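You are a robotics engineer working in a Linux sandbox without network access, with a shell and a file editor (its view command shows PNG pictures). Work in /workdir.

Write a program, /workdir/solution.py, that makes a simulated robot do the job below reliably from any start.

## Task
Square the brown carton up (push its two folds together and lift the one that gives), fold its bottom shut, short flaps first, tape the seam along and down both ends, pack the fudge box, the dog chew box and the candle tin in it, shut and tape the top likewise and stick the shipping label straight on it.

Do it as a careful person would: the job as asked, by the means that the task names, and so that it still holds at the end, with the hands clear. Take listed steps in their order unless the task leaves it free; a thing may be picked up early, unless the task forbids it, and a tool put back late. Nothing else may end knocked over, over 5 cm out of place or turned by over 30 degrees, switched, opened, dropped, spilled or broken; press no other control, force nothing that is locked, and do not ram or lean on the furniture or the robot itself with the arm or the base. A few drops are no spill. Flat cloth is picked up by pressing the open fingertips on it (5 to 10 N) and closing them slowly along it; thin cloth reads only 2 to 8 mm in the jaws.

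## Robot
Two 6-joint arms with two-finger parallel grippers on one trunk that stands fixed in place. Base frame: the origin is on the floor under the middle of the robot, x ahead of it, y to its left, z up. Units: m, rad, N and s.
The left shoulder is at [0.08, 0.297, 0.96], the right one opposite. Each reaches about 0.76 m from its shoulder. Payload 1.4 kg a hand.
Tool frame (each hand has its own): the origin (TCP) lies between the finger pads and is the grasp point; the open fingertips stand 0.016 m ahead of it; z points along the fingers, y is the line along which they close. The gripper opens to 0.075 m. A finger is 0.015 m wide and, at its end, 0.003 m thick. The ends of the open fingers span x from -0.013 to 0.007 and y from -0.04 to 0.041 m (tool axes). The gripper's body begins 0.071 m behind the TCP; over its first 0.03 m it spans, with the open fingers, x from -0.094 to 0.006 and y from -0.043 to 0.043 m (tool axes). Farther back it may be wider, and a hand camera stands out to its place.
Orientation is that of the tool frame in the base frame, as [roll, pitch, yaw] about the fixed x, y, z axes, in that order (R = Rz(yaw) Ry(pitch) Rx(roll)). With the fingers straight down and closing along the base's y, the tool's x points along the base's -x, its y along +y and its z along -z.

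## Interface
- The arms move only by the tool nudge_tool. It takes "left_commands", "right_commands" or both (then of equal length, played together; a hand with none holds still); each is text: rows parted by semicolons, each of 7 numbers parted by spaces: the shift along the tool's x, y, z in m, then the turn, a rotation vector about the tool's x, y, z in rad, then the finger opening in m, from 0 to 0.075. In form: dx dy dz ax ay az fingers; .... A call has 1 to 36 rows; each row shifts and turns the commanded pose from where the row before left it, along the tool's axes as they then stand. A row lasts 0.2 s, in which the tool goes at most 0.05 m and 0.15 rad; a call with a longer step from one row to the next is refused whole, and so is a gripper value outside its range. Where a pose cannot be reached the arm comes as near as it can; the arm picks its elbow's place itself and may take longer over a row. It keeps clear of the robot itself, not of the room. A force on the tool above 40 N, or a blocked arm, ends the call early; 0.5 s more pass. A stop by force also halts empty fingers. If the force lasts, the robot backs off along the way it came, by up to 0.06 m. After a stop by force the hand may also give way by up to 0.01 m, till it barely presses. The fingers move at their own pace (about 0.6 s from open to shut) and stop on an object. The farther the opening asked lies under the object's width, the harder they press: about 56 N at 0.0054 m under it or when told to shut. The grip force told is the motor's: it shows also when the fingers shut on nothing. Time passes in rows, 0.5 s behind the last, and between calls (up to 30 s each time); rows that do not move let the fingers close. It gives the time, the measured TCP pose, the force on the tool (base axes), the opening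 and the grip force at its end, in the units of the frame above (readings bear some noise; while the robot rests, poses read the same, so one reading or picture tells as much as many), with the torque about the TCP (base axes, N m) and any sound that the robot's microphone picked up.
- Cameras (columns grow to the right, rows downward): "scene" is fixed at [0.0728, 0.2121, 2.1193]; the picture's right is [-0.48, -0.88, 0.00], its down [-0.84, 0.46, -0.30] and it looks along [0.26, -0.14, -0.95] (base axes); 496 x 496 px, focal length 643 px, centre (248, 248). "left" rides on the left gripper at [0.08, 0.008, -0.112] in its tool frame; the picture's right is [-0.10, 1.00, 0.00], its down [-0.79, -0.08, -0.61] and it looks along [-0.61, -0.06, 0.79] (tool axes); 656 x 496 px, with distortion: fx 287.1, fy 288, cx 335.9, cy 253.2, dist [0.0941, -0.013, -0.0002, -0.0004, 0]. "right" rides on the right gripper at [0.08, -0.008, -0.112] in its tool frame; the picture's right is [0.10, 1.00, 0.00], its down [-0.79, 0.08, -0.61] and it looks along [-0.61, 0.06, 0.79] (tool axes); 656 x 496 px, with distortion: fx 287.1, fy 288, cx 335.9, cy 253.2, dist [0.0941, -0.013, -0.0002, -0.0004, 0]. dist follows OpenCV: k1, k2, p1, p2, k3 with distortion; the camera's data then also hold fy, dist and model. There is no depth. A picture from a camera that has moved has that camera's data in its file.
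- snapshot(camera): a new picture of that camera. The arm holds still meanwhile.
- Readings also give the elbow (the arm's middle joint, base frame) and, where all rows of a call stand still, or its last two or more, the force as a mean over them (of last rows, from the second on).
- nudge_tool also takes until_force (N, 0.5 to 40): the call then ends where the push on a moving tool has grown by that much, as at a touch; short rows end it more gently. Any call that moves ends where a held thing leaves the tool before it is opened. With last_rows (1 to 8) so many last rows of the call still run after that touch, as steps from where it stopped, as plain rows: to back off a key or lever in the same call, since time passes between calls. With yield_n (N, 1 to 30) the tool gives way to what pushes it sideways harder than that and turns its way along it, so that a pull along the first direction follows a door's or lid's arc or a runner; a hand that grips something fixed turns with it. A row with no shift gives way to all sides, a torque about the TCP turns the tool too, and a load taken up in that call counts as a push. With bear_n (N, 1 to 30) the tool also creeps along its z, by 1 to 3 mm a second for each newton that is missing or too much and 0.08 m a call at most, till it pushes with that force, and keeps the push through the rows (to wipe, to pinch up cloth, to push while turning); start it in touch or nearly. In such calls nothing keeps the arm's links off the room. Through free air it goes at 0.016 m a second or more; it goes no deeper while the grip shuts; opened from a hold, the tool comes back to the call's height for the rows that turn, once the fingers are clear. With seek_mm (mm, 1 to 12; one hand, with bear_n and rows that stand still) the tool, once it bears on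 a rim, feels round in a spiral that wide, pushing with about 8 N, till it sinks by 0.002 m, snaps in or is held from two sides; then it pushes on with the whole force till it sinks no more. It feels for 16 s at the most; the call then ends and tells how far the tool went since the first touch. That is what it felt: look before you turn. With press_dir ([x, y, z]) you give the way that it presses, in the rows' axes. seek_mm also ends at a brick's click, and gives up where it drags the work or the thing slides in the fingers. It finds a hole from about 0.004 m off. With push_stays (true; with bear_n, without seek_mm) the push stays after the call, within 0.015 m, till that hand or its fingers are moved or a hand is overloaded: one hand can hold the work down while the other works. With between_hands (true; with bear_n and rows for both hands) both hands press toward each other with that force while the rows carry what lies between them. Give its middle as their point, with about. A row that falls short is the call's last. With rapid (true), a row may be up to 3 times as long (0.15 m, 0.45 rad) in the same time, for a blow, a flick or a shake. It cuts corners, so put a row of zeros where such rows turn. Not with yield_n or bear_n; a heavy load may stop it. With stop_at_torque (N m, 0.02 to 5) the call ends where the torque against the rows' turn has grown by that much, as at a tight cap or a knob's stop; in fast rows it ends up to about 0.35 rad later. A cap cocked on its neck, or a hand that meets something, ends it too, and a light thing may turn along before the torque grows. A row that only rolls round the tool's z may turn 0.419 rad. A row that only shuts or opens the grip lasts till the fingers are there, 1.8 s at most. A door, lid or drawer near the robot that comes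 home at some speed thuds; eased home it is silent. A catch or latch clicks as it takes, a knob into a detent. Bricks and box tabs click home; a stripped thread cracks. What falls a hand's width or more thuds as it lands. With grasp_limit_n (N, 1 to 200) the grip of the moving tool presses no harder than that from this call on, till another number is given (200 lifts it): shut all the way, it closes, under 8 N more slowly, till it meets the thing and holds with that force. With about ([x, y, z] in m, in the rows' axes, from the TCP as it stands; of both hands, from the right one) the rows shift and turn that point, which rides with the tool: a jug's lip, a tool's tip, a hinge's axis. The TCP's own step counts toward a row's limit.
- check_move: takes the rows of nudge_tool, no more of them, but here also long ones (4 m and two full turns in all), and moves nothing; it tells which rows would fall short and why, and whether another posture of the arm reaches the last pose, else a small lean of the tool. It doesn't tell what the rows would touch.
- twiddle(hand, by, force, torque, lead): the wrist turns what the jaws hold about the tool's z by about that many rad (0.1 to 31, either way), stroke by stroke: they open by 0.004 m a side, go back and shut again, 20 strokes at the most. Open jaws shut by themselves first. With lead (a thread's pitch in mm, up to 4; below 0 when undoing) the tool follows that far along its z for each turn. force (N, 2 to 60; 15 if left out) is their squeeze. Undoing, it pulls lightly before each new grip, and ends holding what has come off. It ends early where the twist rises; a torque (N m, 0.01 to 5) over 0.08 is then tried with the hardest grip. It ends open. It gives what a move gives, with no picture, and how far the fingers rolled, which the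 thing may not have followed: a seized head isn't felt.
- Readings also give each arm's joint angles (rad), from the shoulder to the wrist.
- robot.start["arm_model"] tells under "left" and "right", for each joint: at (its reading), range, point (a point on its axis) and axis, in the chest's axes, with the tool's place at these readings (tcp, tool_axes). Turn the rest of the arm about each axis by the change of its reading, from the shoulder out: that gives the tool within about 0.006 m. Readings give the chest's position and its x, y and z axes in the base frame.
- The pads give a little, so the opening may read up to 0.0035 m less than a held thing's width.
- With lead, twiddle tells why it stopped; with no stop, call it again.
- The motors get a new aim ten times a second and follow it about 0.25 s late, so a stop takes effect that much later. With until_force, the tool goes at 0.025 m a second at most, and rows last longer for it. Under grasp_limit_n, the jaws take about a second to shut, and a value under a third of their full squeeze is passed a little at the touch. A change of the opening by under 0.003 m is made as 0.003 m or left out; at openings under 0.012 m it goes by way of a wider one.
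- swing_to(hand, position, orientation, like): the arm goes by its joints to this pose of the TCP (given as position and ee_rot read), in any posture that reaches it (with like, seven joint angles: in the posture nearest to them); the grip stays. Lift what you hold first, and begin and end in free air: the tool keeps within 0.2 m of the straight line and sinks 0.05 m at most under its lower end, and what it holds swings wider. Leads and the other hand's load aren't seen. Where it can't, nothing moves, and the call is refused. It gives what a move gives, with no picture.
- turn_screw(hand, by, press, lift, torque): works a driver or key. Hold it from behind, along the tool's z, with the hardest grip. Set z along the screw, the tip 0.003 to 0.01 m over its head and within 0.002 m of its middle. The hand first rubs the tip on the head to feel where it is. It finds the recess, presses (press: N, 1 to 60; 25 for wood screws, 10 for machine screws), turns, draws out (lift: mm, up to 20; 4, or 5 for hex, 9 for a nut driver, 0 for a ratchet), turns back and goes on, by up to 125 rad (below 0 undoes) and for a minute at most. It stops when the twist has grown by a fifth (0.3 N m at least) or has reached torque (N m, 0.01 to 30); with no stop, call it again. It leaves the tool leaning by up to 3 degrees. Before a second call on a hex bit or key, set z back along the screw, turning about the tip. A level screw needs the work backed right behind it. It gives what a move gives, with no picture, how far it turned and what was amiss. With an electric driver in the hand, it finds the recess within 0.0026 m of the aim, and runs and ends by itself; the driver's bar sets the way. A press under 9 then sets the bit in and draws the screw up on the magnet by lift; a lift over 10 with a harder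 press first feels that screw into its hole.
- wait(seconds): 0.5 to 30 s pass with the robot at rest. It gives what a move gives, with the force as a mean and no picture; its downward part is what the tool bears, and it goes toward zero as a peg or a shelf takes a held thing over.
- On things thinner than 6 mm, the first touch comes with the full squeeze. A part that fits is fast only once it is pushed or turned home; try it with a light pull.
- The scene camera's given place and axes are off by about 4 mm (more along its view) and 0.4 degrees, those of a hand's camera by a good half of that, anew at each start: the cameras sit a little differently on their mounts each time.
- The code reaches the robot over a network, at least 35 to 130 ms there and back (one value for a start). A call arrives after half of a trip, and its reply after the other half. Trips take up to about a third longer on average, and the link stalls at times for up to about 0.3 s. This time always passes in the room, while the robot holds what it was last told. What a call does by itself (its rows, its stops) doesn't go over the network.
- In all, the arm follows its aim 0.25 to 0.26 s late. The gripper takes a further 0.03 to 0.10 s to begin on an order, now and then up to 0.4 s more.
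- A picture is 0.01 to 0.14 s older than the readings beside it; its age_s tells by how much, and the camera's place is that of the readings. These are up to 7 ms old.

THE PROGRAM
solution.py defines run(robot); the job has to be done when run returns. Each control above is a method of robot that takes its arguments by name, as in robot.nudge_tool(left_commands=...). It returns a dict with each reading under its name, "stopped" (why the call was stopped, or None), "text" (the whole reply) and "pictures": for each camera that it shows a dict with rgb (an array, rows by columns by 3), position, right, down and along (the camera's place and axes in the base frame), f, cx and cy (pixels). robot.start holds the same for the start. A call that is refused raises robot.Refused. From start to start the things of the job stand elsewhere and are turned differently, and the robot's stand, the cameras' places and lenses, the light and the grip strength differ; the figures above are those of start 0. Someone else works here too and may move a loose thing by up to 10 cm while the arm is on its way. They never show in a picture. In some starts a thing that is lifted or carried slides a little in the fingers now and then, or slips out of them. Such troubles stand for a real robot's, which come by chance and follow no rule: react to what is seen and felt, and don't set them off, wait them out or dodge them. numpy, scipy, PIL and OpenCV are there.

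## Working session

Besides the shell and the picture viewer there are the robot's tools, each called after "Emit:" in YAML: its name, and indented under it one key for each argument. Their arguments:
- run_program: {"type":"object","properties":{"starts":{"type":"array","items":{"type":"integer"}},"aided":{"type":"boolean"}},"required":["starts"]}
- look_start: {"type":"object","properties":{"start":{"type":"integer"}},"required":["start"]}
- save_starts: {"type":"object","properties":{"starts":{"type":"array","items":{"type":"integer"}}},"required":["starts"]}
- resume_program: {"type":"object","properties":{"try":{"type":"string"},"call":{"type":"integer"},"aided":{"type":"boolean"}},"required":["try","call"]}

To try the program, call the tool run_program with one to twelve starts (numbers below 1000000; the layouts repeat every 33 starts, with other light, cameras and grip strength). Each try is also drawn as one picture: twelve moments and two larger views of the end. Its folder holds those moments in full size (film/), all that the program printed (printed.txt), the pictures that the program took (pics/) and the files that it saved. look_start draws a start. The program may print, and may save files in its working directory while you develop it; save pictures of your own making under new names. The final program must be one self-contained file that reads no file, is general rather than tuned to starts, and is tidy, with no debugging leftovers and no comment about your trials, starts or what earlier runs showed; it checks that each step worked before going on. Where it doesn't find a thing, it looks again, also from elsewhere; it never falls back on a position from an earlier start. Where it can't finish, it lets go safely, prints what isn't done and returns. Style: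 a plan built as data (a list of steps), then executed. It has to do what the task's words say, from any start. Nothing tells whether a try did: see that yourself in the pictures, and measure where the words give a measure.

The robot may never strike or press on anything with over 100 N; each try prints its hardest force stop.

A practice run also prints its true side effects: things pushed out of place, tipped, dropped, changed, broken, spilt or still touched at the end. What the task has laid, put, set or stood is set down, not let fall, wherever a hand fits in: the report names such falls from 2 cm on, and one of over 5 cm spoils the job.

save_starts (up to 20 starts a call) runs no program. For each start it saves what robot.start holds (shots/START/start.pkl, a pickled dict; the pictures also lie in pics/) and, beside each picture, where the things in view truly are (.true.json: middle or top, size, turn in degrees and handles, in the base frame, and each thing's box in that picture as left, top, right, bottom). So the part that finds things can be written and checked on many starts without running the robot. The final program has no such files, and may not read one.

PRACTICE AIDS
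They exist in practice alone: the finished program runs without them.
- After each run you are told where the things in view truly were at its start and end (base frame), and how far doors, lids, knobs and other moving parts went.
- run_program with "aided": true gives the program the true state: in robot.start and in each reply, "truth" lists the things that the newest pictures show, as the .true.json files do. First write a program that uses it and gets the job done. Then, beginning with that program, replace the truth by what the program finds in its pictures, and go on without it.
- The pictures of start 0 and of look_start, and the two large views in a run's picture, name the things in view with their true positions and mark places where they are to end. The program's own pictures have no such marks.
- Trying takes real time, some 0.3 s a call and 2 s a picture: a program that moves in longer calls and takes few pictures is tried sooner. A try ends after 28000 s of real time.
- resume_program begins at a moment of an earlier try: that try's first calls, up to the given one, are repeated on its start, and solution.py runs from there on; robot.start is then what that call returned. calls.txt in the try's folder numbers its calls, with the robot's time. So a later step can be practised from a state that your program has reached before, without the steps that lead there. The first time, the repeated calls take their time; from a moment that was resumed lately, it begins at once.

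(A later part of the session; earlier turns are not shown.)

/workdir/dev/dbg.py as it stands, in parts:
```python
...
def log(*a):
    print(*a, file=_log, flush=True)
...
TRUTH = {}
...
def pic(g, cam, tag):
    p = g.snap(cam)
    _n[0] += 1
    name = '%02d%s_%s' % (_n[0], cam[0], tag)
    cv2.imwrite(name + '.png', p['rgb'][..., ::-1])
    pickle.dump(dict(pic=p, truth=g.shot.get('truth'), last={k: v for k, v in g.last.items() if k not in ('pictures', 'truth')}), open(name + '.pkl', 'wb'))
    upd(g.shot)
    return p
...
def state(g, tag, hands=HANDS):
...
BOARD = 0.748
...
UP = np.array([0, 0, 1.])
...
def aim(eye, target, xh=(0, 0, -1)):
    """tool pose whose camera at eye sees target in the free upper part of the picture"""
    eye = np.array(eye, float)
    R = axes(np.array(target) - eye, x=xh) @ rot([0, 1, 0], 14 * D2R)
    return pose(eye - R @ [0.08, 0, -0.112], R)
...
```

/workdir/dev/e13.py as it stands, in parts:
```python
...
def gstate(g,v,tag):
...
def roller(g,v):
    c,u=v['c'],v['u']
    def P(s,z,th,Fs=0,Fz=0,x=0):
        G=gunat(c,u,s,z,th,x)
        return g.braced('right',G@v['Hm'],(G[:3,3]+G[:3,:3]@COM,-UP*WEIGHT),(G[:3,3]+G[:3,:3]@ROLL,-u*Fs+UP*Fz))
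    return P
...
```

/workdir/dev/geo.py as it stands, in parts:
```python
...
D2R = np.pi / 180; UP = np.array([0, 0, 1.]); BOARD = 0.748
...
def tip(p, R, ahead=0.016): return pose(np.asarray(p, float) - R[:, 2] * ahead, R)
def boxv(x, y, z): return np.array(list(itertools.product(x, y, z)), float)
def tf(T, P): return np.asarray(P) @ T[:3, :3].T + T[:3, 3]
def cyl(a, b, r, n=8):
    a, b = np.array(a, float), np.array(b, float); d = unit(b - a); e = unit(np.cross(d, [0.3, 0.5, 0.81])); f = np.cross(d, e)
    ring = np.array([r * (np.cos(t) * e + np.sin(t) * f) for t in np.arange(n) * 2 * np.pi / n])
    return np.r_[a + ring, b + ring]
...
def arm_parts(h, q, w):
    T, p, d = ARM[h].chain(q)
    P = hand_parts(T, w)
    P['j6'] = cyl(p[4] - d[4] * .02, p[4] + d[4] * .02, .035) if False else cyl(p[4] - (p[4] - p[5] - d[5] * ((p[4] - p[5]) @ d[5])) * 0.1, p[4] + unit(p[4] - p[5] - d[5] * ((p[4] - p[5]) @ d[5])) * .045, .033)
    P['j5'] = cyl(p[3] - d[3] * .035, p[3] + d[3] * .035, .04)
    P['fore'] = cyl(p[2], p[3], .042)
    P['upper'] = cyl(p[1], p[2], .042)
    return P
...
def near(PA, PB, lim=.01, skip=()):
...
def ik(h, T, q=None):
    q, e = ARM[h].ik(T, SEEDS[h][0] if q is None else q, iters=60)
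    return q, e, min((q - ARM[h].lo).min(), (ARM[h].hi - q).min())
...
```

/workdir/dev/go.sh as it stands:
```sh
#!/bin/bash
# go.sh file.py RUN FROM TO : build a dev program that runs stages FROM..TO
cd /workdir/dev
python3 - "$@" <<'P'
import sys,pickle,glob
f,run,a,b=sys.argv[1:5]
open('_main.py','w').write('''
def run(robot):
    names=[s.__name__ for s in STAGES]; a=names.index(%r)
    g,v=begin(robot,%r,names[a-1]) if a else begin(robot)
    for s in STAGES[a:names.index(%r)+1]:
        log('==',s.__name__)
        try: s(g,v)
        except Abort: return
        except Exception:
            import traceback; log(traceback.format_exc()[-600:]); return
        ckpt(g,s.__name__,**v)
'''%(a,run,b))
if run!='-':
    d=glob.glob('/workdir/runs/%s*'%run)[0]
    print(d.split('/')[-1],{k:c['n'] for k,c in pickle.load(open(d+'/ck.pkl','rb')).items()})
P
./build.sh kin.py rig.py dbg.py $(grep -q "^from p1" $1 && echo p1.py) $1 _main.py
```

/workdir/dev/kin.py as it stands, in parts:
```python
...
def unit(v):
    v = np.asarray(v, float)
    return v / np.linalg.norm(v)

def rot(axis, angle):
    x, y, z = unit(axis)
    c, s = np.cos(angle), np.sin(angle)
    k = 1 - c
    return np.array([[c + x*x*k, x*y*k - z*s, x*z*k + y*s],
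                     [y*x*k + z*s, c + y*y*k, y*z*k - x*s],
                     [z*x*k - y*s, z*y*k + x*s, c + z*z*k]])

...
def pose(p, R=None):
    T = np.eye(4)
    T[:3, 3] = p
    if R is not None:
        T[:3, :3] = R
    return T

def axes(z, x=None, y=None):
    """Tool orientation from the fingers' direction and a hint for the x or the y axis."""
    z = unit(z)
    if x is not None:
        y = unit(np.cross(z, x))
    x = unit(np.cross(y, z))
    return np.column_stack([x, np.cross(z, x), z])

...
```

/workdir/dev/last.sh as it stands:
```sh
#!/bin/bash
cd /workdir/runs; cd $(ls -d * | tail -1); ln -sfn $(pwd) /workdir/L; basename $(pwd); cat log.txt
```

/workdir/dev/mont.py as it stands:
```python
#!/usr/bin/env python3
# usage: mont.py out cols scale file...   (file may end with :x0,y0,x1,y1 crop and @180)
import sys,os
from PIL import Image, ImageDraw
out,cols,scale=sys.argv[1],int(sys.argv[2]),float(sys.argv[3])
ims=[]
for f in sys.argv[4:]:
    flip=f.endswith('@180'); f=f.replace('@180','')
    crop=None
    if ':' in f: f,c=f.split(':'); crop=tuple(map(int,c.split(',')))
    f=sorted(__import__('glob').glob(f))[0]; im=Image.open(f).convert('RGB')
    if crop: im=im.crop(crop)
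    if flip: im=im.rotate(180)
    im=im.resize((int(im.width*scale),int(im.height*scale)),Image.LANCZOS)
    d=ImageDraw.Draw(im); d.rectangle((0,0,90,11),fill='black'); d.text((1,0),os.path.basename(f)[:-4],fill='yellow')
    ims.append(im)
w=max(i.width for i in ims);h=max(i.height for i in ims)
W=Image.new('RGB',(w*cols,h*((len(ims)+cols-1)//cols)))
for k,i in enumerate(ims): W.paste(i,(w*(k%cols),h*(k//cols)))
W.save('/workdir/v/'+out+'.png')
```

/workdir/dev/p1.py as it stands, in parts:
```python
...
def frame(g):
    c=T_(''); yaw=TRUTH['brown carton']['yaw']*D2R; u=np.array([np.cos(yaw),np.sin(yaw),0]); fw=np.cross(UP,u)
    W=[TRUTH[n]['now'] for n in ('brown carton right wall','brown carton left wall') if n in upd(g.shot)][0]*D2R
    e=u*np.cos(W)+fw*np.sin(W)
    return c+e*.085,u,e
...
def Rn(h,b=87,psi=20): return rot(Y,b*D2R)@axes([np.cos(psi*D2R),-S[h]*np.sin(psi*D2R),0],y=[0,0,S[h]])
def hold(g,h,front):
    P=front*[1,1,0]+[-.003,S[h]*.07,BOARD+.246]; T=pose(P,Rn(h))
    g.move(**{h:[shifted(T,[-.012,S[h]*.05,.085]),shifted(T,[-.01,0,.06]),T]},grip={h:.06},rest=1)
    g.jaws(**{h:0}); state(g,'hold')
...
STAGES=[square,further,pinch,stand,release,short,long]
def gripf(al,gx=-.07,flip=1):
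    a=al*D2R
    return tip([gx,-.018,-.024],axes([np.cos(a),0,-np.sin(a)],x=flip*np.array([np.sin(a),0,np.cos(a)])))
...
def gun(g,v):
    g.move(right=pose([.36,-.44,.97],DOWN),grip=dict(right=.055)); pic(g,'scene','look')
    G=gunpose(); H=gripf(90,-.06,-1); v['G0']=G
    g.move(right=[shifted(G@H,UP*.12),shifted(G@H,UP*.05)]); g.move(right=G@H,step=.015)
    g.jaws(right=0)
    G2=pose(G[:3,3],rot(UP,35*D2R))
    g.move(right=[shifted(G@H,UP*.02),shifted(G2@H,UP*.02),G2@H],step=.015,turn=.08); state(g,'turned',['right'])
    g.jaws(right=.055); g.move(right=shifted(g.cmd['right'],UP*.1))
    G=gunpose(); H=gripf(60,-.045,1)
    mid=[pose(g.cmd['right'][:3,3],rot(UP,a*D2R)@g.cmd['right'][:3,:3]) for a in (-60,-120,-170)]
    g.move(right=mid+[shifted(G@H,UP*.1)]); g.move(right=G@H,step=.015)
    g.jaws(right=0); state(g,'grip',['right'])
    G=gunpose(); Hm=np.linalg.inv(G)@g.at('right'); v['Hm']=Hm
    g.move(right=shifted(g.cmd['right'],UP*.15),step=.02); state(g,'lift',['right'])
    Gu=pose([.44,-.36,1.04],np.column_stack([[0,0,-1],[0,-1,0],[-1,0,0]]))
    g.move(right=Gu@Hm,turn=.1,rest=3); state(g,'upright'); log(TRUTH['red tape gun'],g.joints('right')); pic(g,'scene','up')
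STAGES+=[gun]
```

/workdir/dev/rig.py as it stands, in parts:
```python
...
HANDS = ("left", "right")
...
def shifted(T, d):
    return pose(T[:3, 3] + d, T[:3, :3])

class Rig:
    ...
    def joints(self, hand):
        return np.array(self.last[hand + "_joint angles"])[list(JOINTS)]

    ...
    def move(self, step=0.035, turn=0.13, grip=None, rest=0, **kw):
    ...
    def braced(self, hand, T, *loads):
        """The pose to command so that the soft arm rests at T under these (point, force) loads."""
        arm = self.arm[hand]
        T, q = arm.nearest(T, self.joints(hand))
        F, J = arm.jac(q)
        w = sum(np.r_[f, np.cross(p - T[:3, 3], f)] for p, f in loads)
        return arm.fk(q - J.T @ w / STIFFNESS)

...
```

View /workdir/v/a.png

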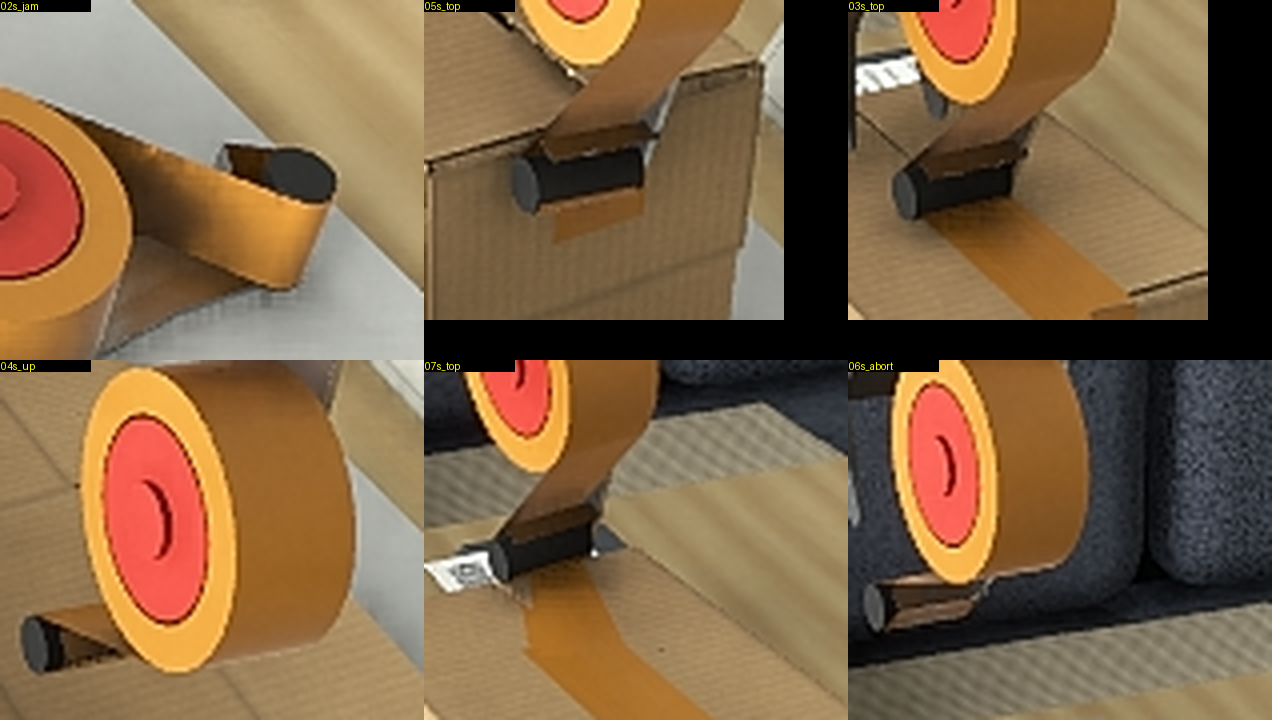

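```bash
cd /workdir/dev; cat > e14.py <<'E'
from p1 import *
E
sed -n '2,/^def wall/p' e13.py | head -n -1 >> e14.py; cat >> e14.py <<'E'
def free(g,v):
    pic(g,'scene','a'); c,u,e=frame(g); c[2]=BOARD+.189; v['c'],v['u']=c,u
    P=roller(g,v)
    def go(tag,*pts,step=.008): g.move(right=[P(*p) for p in pts],step=step,rest=1); gstate(g,v,tag)
    g.move(left=[shifted(g.cmd['left'],UP*.12),shifted(g.cmd['left'],UP*.16-u*.25)],step=.02,rest=1)
    go('pre',(-.16,-.07,-25),step=.02)
    go('press',(-.135,-.07,-25),(-.125,-.07,-25,-.5))
    go('up',(-.115,-.015,-25,-.5)); go('off',(-.2,-.015,-25),step=.02); pic(g,'scene','slow')
    go('pre',(-.15,-.07,-25),step=.02)
    go('fast',(-.07,-.02,-25,-.5),step=.045); go('off',(-.2,-.015,-25),step=.02); pic(g,'scene','fast')
STAGES+=[free]
E
./go.sh e14.py 046 free free
```

```text
046_start11 {'gun': 56}
built
```

Emit:
resume_program:
  try: "046_start11"
  call: 56
  aided: true

```text
start 11: the program ran to its end; ended at 171 s after 11 calls; force stops 0; side effects: parcel gun is still touched; picture: runs/052_start11/film.png
truly, at the start (base frame, m): brown carton middle [0.425, -0.005, 0.75], turned -90.0 degrees; fudge box middle [0.31, 0.24, 0.766], turned -86.0 degrees; brown carton inside top [0.38, -0.005, 0.836], turned -90.0 degrees; dog chew box middle [0.418, 0.236, 0.768], turned -146.0 degrees; candle tin middle [0.315, -0.355, 0.768], turned -90.0 degrees; shipping label middle [0.545, 0.26, 0.823], turned -90.0 degrees; brown carton left bottom flap middle [0.335, 0.03, 0.757], turned to 0.0 degrees (shut 90.0, open 0.0); brown carton back bottom flap middle [0.331, -0.175, 0.76], turned to 0.0 degrees (shut 90.0, open 0.0); brown carton front bottom flap middle [0.331, -0.005,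 0.75], turned to 0.0 degrees (shut 90.0, open 0.0); brown carton left wall middle [0.425, 0.03, 0.757], turned to 2.0 degrees (shut 90.0, open 0.0); label feeder middle [0.571, 0.26, 0.785], turned -90.0 degrees; brown carton right bottom flap middle [0.335, -0.21, 0.753], turned to -0.0 degrees (shut 90.0, open 0.0); brown carton back wall middle [0.425, -0.175, 0.76], turned to 178.0 degrees (shut 90.0, open 0.0); brown carton left top flap middle [0.515, 0.03, 0.757], turned to 0.0 degrees (shut 90.0, open 0.0); grey packing board middle [0.45, -0.09, 0.744], turned -90.0 degrees; brown carton right wall middle [0.425, -0.21, 0.753], turned to 2.0 degrees (shut 90.0, open 0.0)
truly, at the end (base frame, m): brown carton middle [0.349, -0.015, 0.884], turned -84.0 degrees; fudge box middle [0.31, 0.24, 0.766], turned -86.0 degrees; brown carton inside top [0.436, -0.006, 0.929], turned -84.0 degrees; candle tin middle [0.315, -0.355, 0.768], turned -90.0 degrees; red tape gun middle [0.469, -0.373, 1.031], turned 99.0 degrees; brown carton left bottom flap middle [0.427, 0.073, 0.933], turned to 87.4 degrees (shut 90.0, open 0.0); brown carton left wall middle [0.423, 0.116, 0.884], turned to 90.1 degrees (shut 90.0, open 0.0); brown carton front bottom flap middle [0.384, -0.011, 0.961], turned to 52.8 degrees (shut 90.0, open 0.0); brown carton back bottom flap middle [0.489, 0.0, 0.963], turned to 50.0 degrees (shut 90.0, open 0.0); brown carton back wall middle [0.522, 0.004, 0.884], turned to 89.9 degrees (shut 90.0, open 0.0); brown carton right wall middle [0.449, -0.127, 0.884], turned to 90.1 degrees (shut 90.0, open 0.0); brown carton right bottom flap middle [0.444, -0.084, 0.933], turned to 87.6 degrees (shut 90.0, open 0.0); brown carton front top flap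 middle [0.35, -0.015, 0.791], turned to 0.5 degrees (shut 90.0, open 0.0); brown carton right top flap middle [0.448, -0.127, 0.795], turned to -0.0 degrees (shut 90.0, open 0.0); grey packing board middle [0.45, -0.091, 0.744], turned -90.0 degrees
truly, parts that move: brown carton left bottom flap turns from 90 (shut) to 0 (open) degrees: 0 at the start, 0 to 90 on the way, 87.4 at the end; brown carton back bottom flap turns from 90 (shut) to 0 (open) degrees: 0 at the start, 0 to 85.9 on the way, 50 at the end; brown carton front bottom flap turns from 90 (shut) to 0 (open) degrees: 0 at the start, 0 to 90.3 on the way, 52.8 at the end; brown carton left wall turns from 90 (shut) to 0 (open) degrees: 2 at the start, 2 to 91.1 on the way, 90.1 at the end; brown carton right bottom flap turns from 90 (shut) to 0 (open) degrees: -0 at the start, -0 to 90 on the way, 87.6 at the end; brown carton back wall turns from 90 (shut) to 0 (open) degrees: 178 at the start, 88.9 to 178 on the way, 89.9 at the end; brown carton left top flap turns from 90 (shut) to 0 (open) degrees: 0 at the start, 0 to 0 on the way, 0 at the end; brown carton right wall turns from 90 (shut) to 0 (open) degrees: 2 at the start, 2 to 91.1 on the way, 90.1 at the end
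```

```bash
cd /workdir; dev/last.sh; rm v/a.png; dev/mont.py a 2 1.6 $(for f in L/0[2-7]s*.png; do echo $f:150,130,400,370; done)
```

```text
052_start11
resumed 153.0 152.9 0,0,0,0,0,0
== free
  lean left 408,234,1065 0mm 5deg
pre (s-155 z-64 x-2 th-25) (s-150 z-61 x-4 th-26) F(-1.3 1.9 -2.5) t159 C[356,-89,884 y-85 t90] G[468,-335,980 y100 t89] L[545,260,823 y-90 t0] Fu[310,240,766 y-86 t0] Do[418,236,768 y-146 t0] Ti[315,-355,768 y-90 t0] bb=50 fb=53 lb=88 rb=88 rt=0 W=91
press (s-122 z-69 x-4 th-26) (s-119 z-65 x-5 th-27) F(-1.2 1.1 -1.8) t161 C[355,-72,884 y-84 t90] G[464,-305,974 y100 t88] lb=87 W=90
up (s-112 z-17 x-6 th-25) (s-110 z-15 x-9 th-26) F(-0.8 0.1 -1.2) t164 C[354,-63,884 y-84 t90] G[461,-295,1026 y101 t88]
off (s-194 z-12 x-5 th-25) (s-190 z-8 x-7 th-26) F(-0.7 0.9 -1.8) t165 G[468,-375,1032 y99 t89]
pre (s-146 z-68 x-5 th-25) (s-144 z-65 x-9 th-26) F(-1.5 2.0 -3.4) t167 G[465,-329,975 y101 t88]
fast (s-63 z-21 x-7 th-26) (s-63 z-20 x-10 th-26) F(-0.3 -0.4 -0.8) t168 C[349,-15,884 y-84 t90] G[457,-248,1021 y102 t88]
off (s-193 z-13 x-4 th-25) (s-188 z-10 x-5 th-26) F(0.2 -0.2 -0.1) t170 G[469,-373,1031 y99 t89] ft=0
CKPT free call 67
```

View /workdir/v/a.png

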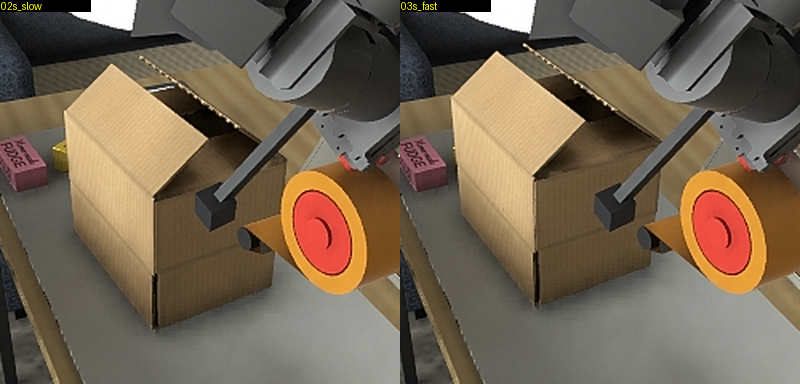

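```bash
cd /workdir/dev; cat > t8.py <<'E'
from geo import *
import glob
Hm=pickle.load(open('/workdir/runs/046_start11/ck.pkl','rb'))['gun']['v']['Hm']
ROLL=np.array([.14,-.048,0])
def gunat(c,u,s,z,th,x=0):
    t=-u; fw=np.cross(UP,u); a=th*D2R
    R=np.column_stack([-UP*np.cos(a)-t*np.sin(a),-t*np.cos(a)+UP*np.sin(a),-fw])
    return pose(c+t*s+UP*z+fw*x-R@ROLL,R)
def gun_parts(G):
    return {k:tf(G,v) for k,v in dict(handle=boxv((-.154,-.033),(-.029,-.007),(-.026,.008)),roll=cyl((.025,.005,-.03),(.025,.005,.029),.06),nose=boxv((.06,.1525),(-.06,-.025),(-.03,.026))).items()}
def mind(PA,PB):
    r=near(PA,PB,.06); return min(r,key=lambda a:a[2]) if r else ('','',60)
if __name__=='__main__':
  for top in (.937,.857):
    for beta in (120,135,145):
      for cx,cy in ((.42,-.08),(.42,-.16),(.47,-.08),(.47,-.16)):
        c=np.array([cx,cy,top]); t=np.array([np.cos(beta*D2R),np.sin(beta*D2R),0]); u=-t; fw=np.cross(UP,u)
        d=unit(fw+t*.8); RL=axes(-d*np.sin(55*D2R)-UP*np.cos(55*D2R),x=d)
        ql,el,ml=ik('left',tip(c+fw*.06+t*.06,RL)); PL=arm_parts('left',ql,0)
        q=None; ms=[]; cl=[]
        for s,z,th in ((-.15,-.055,-15),(-.135,.015,-5),(0,.013,10),(.06,.013,20),(.12,.013,38),(.135,-.055,38),(.19,-.04,30)):
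            G=gunat(c,u,s,z+.025,th); q,e,m=ik('right',G@Hm,q); ms.append('X' if e>1e-3 else '%d'%np.degrees(m))
            if s>=0: cl.append((mind(arm_parts('right',q,.02),PL)[2],mind(gun_parts(gunat(c,u,s,z,th)),PL)[2]))
        print(top,beta,cx,cy,'L','X' if el>1e-3 else int(np.degrees(ml)),'R',*ms,'clear',np.min(cl,0))
E
python3 t8.py
```

```text
0.937 120 0.42 -0.08 L 12 R 45 41 47 44 33 32 35 clear [0 0]
0.937 120 0.42 -0.16 L 18 R 37 32 47 47 36 34 37 clear [13  0]
0.937 120 0.47 -0.08 L X R 46 36 47 46 38 37 39 clear [0 0]
0.937 120 0.47 -0.16 L X R 37 27 47 49 41 40 42 clear [8 0]
0.937 135 0.42 -0.08 L 36 R 33 24 47 50 42 40 43 clear [40 16]
0.937 135 0.42 -0.16 L 41 R X X 44 48 45 43 44 clear [60 16]
0.937 135 0.47 -0.08 L 35 R X X 46 51 48 47 49 clear [32  7]
0.937 135 0.47 -0.16 L 39 R X X 44 50 53 51 52 clear [60 16]
0.937 145 0.42 -0.08 L 43 R X X 45 50 50 47 49 clear [60 16]
0.937 145 0.42 -0.16 L 49 R X X 39 46 53 49 51 clear [60 16]
0.937 145 0.47 -0.08 L 41 R X X 43 51 58 55 57 clear [60 16]
0.937 145 0.47 -0.16 L 46 R X X 38 48 59 49 59 clear [60 16]
0.857 120 0.42 -0.08 L 28 R 45 57 66 57 33 32 35 clear [0 0]
0.857 120 0.42 -0.16 L 34 R 37 47 63 63 36 34 37 clear [2 0]
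0.857 120 0.47 -0.08 L 11 R 46 57 66 62 38 37 39 clear [0 0]
0.857 120 0.47 -0.16 L X R 39 48 66 68 41 40 42 clear [6 0]
0.857 135 0.42 -0.08 L 36 R 37 46 66 66 42 40 43 clear [47 16]
0.857 135 0.42 -0.16 L 41 R 31 38 62 56 45 43 44 clear [60 16]
0.857 135 0.47 -0.08 L 35 R 38 42 65 70 48 47 49 clear [36 16]
0.857 135 0.47 -0.16 L 39 R X X X X X X X clear [ 0 16]
0.857 145 0.42 -0.08 L 43 R 33 36 63 61 50 46 49 clear [60 16]
0.857 145 0.42 -0.16 L 49 R X X X X X X X clear [ 0 16]
0.857 145 0.47 -0.08 L 41 R X X X X X X X clear [ 0 16]
0.857 145 0.47 -0.16 L 46 R X X 53 60 46 33 41 clear [60 16]
```

```bash
cd /workdir/dev; python3 - <<'E'
s=open('p1.py').read()
a=s.index('def gripf(')
head,gun=s[:a],s[a:].replace('STAGES+=[gun]\n','')
e=open('e13.py').read()
helpers=e[e.index('def gunat'):e.index('def wall')]
gun=gun.replace("Gu=pose([.44,-.36,1.04],np.column_stack([[0,0,-1],[0,-1,0],[-1,0,0]]))","Gu=pose([.44,-.40,1.04],rot(UP,.5)@np.column_stack([[0,0,-1],[0,-1,0],[-1,0,0]]))").replace("; log(TRUTH['red tape gun'],g.joints('right')); pic(g,'scene','up')","")
s=head+gun+helpers+'''def hd(b): return np.array([np.cos(b*D2R),np.sin(b*D2R),0])
def lean(d,p): return d*np.cos(p*D2R)-UP*np.sin(p*D2R)
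def push(g,h,p,R,F,off=0):
    return g.braced(h,tip(p+R[:,1]*off,R),(p,-F))
def heading(u): return np.degrees(np.arctan2(-u[1],-u[0]))%360
def slide(g,c0,b0,c1,b1,z):
    def at(k,gapw,F):
        c=c0+(c1-c0)*k; b=b0+(b1-b0)*k; t=hd(b); c=np.r_[c[:2],z]
        RL=axes(lean(-t,35),x=-UP); RR=axes(lean(hd(min(b,86)),28),x=-X)
        return dict(left=push(g,'left',c+t*(.124+gapw),RL,-t*F),right=push(g,'right',c-t*(.126+gapw),RR,t*F))
    def path(L): return {h:[p[h] for p in L] for h in HANDS}
    up=lambda P,d: {h:shifted(P[h],UP*d) for h in HANDS}
    g.move(**path([up(at(0,.06,0),.13),at(0,.03,0)]),grip=dict(left=.06,right=0))
    g.move(**path([at(0,0,0),at(0,0,3)]),step=.015,rest=1); state(g,'squeeze')
    g.move(**path([at(k,0,3) for k in (.25,.5,.75,1)]),step=.015,turn=.08,rest=2); state(g,'slid')
    g.move(**path([at(1,0,0),at(1,.03,0),up(at(1,.04,0),.13)]),step=.02); state(g,'off',[])
def lift(g,v):
    g.move(left=[shifted(g.cmd['left'],UP*.13),shifted(g.cmd['left'],UP*.15+Y*.12)],step=.025)
def turn(g,v):
    pic(g,'scene','a'); c,u,e=frame(g); slide(g,c,heading(u),np.array([.425,-.08,0]),135,BOARD+.125)
def hold(g,v):
    pic(g,'scene','a'); c,u,e=frame(g); c[2]=BOARD+.189; v['c'],v['u']=c,u
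    RN=axes(lean(u,62),x=-u)
    def H(z,F): return push(g,'left',c-u*.07+UP*z,RN,-UP*F)
    g.move(left=[H(.11,0),H(.075,0)],grip=dict(left=.075),rest=1)
    g.move(left=[H(.04,2),H(.025,6)],step=.015); g.move(left=H(0,16),grip=dict(left=.055),step=.008,rest=2); state(g,'held',['left'])
def tape(g,v):
    c,u=v['c'],v['u']; P=roller(g,v); t=-u; fw=np.cross(UP,u)
    def go(tag,*pts,step=.008): g.move(right=[P(*p) for p in pts],step=step,rest=1); gstate(g,v,tag)
    go('pre',(-.17,-.055,-12),step=.02)
    go('press',(-.135,-.055,-12),(-.135,-.055,-12,-4))
    go('up',(-.135,-.005,-5,-4,-1))
    go('edge',(-.134,.01,0,-1.5,-1),(-.13,.017,5,0,0))
    go('on',(-.122,.015,8,0,1),(-.115,.0125,8,-.5,5),(-.05,.0125,5,-.5,5))
    d=unit(fw+t*.8); RL=axes(lean(-d,38),x=d); p=c+fw*.062+t*.06
    g.move(left=[shifted(g.at('left'),UP*.03),tip(p+UP*.04,RL)],grip=dict(left=.055)); g.move(left=push(g,'left',p,RL,-UP*12),grip=dict(left=0),step=.012,rest=1); state(g,'side',['left'])
    go('top',(.03,.0125,15,-.5,5),(.08,.0125,38,-.5,5)); pic(g,'scene','top')
def end(g,v):
    c,u=v['c'],v['u']; P=roller(g,v); t=-u
    def go(tag,*pts,step=.008): g.move(right=[P(*p) for p in pts],step=step,rest=1); gstate(g,v,tag)
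    go('top',(.11,.0125,40,0,4))
    go('edge',(.12,.0125,42,1,3),(.131,.009,44,2,2))
    go('edge',(.135,-.003,45,3,0))
    go('down',(.135,-.03,45,4,0)); go('down',(.135,-.06,45,4,0)); pic(g,'scene','down')
    go('off',(.14,-.06,45),(.17,-.05,35)); go('off',(.19,.0,20),(.17,.06,10),step=.015); pic(g,'scene','off')
    go('away',(0,.06,0),(-.2,.05,-5),step=.025)
    g.move(left=[shifted(g.at('left'),UP*.05),aim(c+t*.27+UP*.1,c+t*.12-UP*.03)],grip=dict(left=.075)); pic(g,'left','end'); pic(g,'scene','end')
STAGES+=[lift,turn,gun,hold,tape,end]
'''
s=s.replace("def hold(g,h,front):","def hold0(g,h,front):")
open('p1.py','w').write(s)
E
./go.sh p1.py 045 lift end
```

```text
045_start11 {'long': 42}
built
```

Emit:
resume_program:
  try: "045_start11"
  call: 42
  aided: true

```text
start 11: the program ran to its end; ended at 201 s after 34 calls; force stops 0; side effects: parcel back bottom is still touched; parcel gun is still touched; picture: runs/053_start11/film.png
truly, at the start (base frame, m): brown carton middle [0.425, -0.005, 0.75], turned -90.0 degrees; fudge box middle [0.31, 0.24, 0.766], turned -86.0 degrees; brown carton inside top [0.38, -0.005, 0.836], turned -90.0 degrees; dog chew box middle [0.418, 0.236, 0.768], turned -146.0 degrees; candle tin middle [0.315, -0.355, 0.768], turned -90.0 degrees; shipping label middle [0.545, 0.26, 0.823], turned -90.0 degrees; brown carton left bottom flap middle [0.335, 0.03, 0.757], turned to 0.0 degrees (shut 90.0, open 0.0); brown carton back bottom flap middle [0.331, -0.175, 0.76], turned to 0.0 degrees (shut 90.0, open 0.0); brown carton front bottom flap middle [0.331, -0.005, 0.75], turned to 0.0 degrees (shut 90.0, open 0.0); brown carton left wall middle [0.425, 0.03, 0.757], turned to 2.0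 degrees (shut 90.0, open 0.0); label feeder middle [0.571, 0.26, 0.785], turned -90.0 degrees; brown carton right bottom flap middle [0.335, -0.21, 0.753], turned to -0.0 degrees (shut 90.0, open 0.0); brown carton back wall middle [0.425, -0.175, 0.76], turned to 178.0 degrees (shut 90.0, open 0.0); brown carton left top flap middle [0.515, 0.03, 0.757], turned to 0.0 degrees (shut 90.0, open 0.0); grey packing board middle [0.45, -0.09, 0.744], turned -90.0 degrees; brown carton right wall middle [0.425, -0.21, 0.753], turned to 2.0 degrees (shut 90.0, open 0.0)
truly, at the end (base frame, m): brown carton middle [0.378, -0.133, 0.884], turned -44.0 degrees; fudge box middle [0.31, 0.24, 0.766], turned -86.0 degrees; brown carton inside top [0.438, -0.07, 0.929], turned -44.0 degrees; dog chew box middle [0.418, 0.236, 0.768], turned -146.0 degrees; candle tin middle [0.315, -0.355, 0.768], turned -90.0 degrees; shipping label middle [0.545, 0.26, 0.823], turned -90.0 degrees; brown carton back bottom flap middle [0.468, -0.039, 0.935], turned to 90.3 degrees (shut 90.0, open 0.0); red tape gun middle [0.334, 0.034, 1.089], turned -47.0 degrees; brown carton left bottom flap middle [0.381, -0.016, 0.931], turned to 90.0 degrees (shut 90.0, open 0.0); brown carton back wall middle [0.498, -0.008, 0.884], turned to 90.0 degrees (shut 90.0, open 0.0); brown carton left wall middle [0.35, 0.014, 0.884], turned to 90.0 degrees (shut 90.0, open 0.0); brown carton front bottom flap middle [0.408, -0.102, 0.935], turned to 90.2 degrees (shut 90.0, open 0.0); brown carton right bottom flap middle [0.495, -0.125, 0.931], turned to 90.0 degrees (shut 90.0, open 0.0); brown carton left top flap middle [0.35, 0.014, 0.795], turned to 0.0 degrees (shut 90.0, open 0.0); brown carton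 right wall middle [0.526, -0.155, 0.884], turned to 90.0 degrees (shut 90.0, open 0.0); brown carton front top flap middle [0.379, -0.132, 0.791], turned to 1.4 degrees (shut 90.0, open 0.0)
truly, parts that move: brown carton left bottom flap turns from 90 (shut) to 0 (open) degrees: 0 at the start, 0 to 90 on the way, 90 at the end; brown carton back bottom flap turns from 90 (shut) to 0 (open) degrees: 0 at the start, 0 to 90.3 on the way, 90.3 at the end; brown carton front bottom flap turns from 90 (shut) to 0 (open) degrees: 0 at the start, 0 to 90.3 on the way, 90.2 at the end; brown carton left wall turns from 90 (shut) to 0 (open) degrees: 2 at the start, 2 to 91 on the way, 90 at the end; brown carton right bottom flap turns from 90 (shut) to 0 (open) degrees: -0 at the start, -0 to 90 on the way, 90 at the end; brown carton back wall turns from 90 (shut) to 0 (open) degrees: 178 at the start, 89 to 178 on the way, 90 at the end; brown carton left top flap turns from 90 (shut) to 0 (open) degrees: 0 at the start, 0 to 0 on the way, 0 at the end; brown carton right wall turns from 90 (shut) to 0 (open) degrees: 2 at the start, 2 to 91 on the way, 90 at the end
```

```bash
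cd /workdir; dev/last.sh; ls L/*.png
```

```text
053_start11
resumed 122.3 122.2 0,0,0,0,0,0
== lift
CKPT lift call 43
== turn
squeeze t130 C[356,-91,884 y-84 t90] G[439,-466,777 y10 t0] Fu[310,240,766 y-86 t0] Ti[315,-355,768 y-90 t0] bb=47 fb=48 lb=87 rb=87 ft=1 rt=0 W=90 |l 428,57,883 e2,9,-5 r1,0,1 F-3,3,1 w60.0 |r 450,-218,882 e1,-8,-3 r-1,0,0 F1,-3,0 w0.0
slid t133 C[379,-131,884 y-44 t90] |l 326,17,877 e-8,7,-16 r3,2,-1 F-1,2,-1 w60.0 |r 514,-185,881 e7,-11,-1 r-1,-3,-1 F-3,-1,0 w0.0
  lean right 541,-211,1011 0mm 6deg
off t136
CKPT turn call 48
== gun
turned t145 G[439,-464,777 y36 t0] lt=0 |r 401,-514,776 e1,1,7 r0,0,0 F-5,2,4 w21.7
grip t157 G[441,-462,779 y37 t3] |r 409,-511,773 e2,-2,6 r0,0,0 F-1,0,3 w21.7
lift t160 G[430,-461,899 y37 t2] |r 398,-509,897 e-8,1,-20 r-1,4,0 F0,0,-5 w21.7
upright t167 G[427,-397,1020 y171 t85] |l 302,45,1010 e2,0,-2 r0,0,0 F0,0,0 w60.0 |r 429,-380,1075 e-7,-1,-21 r1,5,-1 F0,0,-5 w21.7
CKPT gun call 61
== hold
held t173 C[378,-132,884 y-44 t90] bb=88 fb=90 lb=90 rb=90 |l 384,-16,952 e28,-26,60 r-9,-10,0 F-2,3,17 w54.5
CKPT hold call 65
== tape
pre (s-166 z-51 x-2 th-12) (s-162 z-49 x-5 th-13) F(-0.4 0.9 -0.0) t176 G[609,-238,1014 y146 t88]
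press (s-135 z-53 x3 th-12) (s-138 z-53 x-2 th-12) F(-4.0 0.0 0.5) t179 G[593,-217,1011 y146 t88]
  extra {'heard': 'rip'}
up (s-128 z7 x13 th-5) (s-127 z8 x7 th-6) F(-3.6 0.6 1.5) t182 heard=rip G[580,-196,1080 y139 t90] bb=89
edge (s-125 z15 x-4 th4) (s-122 z15 x-7 th4) F(0.3 0.2 -1.2) t184 C[378,-133,884 y-44 t90] G[552,-183,1095 y-81 t86] ft=2
  extra {'heard': 'snap, rip, rip'}
on (s-51 z13 x4 th5) (s-50 z14 x0 th6) F(-0.6 4.4 0.7) t187 heard=snap, rip, rip C[377,-133,884 y-44 t90] G[502,-126,1095 y-65 t88] bb=90
side t192 G[501,-125,1095 y-66 t88] |l 456,23,953 e28,-30,60 r-10,-10,-2 F0,-1,12 w0.0
  extra {'heard': 'rip, rip, rip, rip'}
top (s79 z14 x3 th38) (s81 z13 x0 th38) F(-1.0 5.0 1.2) t200 heard=rip, rip, rip, rip C[378,-133,884 y-44 t90] G[346,23,1090 y-47 t88] ft=1
CKPT tape call 74
== end
  extra {'right hand out of reach, approached as far as the arm can': 'row 3 (row 3: the arm would meet the other arm; short by 0.006 m and 0.017 rad)', 'heard': 'rip'}
ABORT row 3 (row 3: the arm would meet the other arm; short by 0.006 m and 0.017 rad) t201 heard=rip G[334,34,1089 y-47 t87] L[545,260,823 y-90 t0] |l 455,23,953 e27,-30,60 r-10,-10,-2 F1,-1,13 w0.0 |r 302,71,1121 e0,0,0 r0,0,0 F0,-2,-1 w21.7
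L/01s_a.png
L/02s_look.png
L/03s_a.png
L/04s_top.png
L/05s_abort.png
L/film.png
```

```bash
cd /workdir; ls; ls dev
```

```text
L
__pycache__
dev
pics
runs
shots
solution.py
start0
v
_main.py
build.sh
dbg.py
e1.py
e10.py
e11.py
e12.py
e13.py
e14.py
e2.py
e3.py
e4.py
e5.py
e6.py
e7.py
e8.py
e9.py
geo.py
go.sh
kin.py
last.sh
log.txt
mont.py
p1.py
rig.py
t0.py
t1.py
t2.py
t3.py
t4.py
t5.py
t6.py
t7.py
t8.py
```

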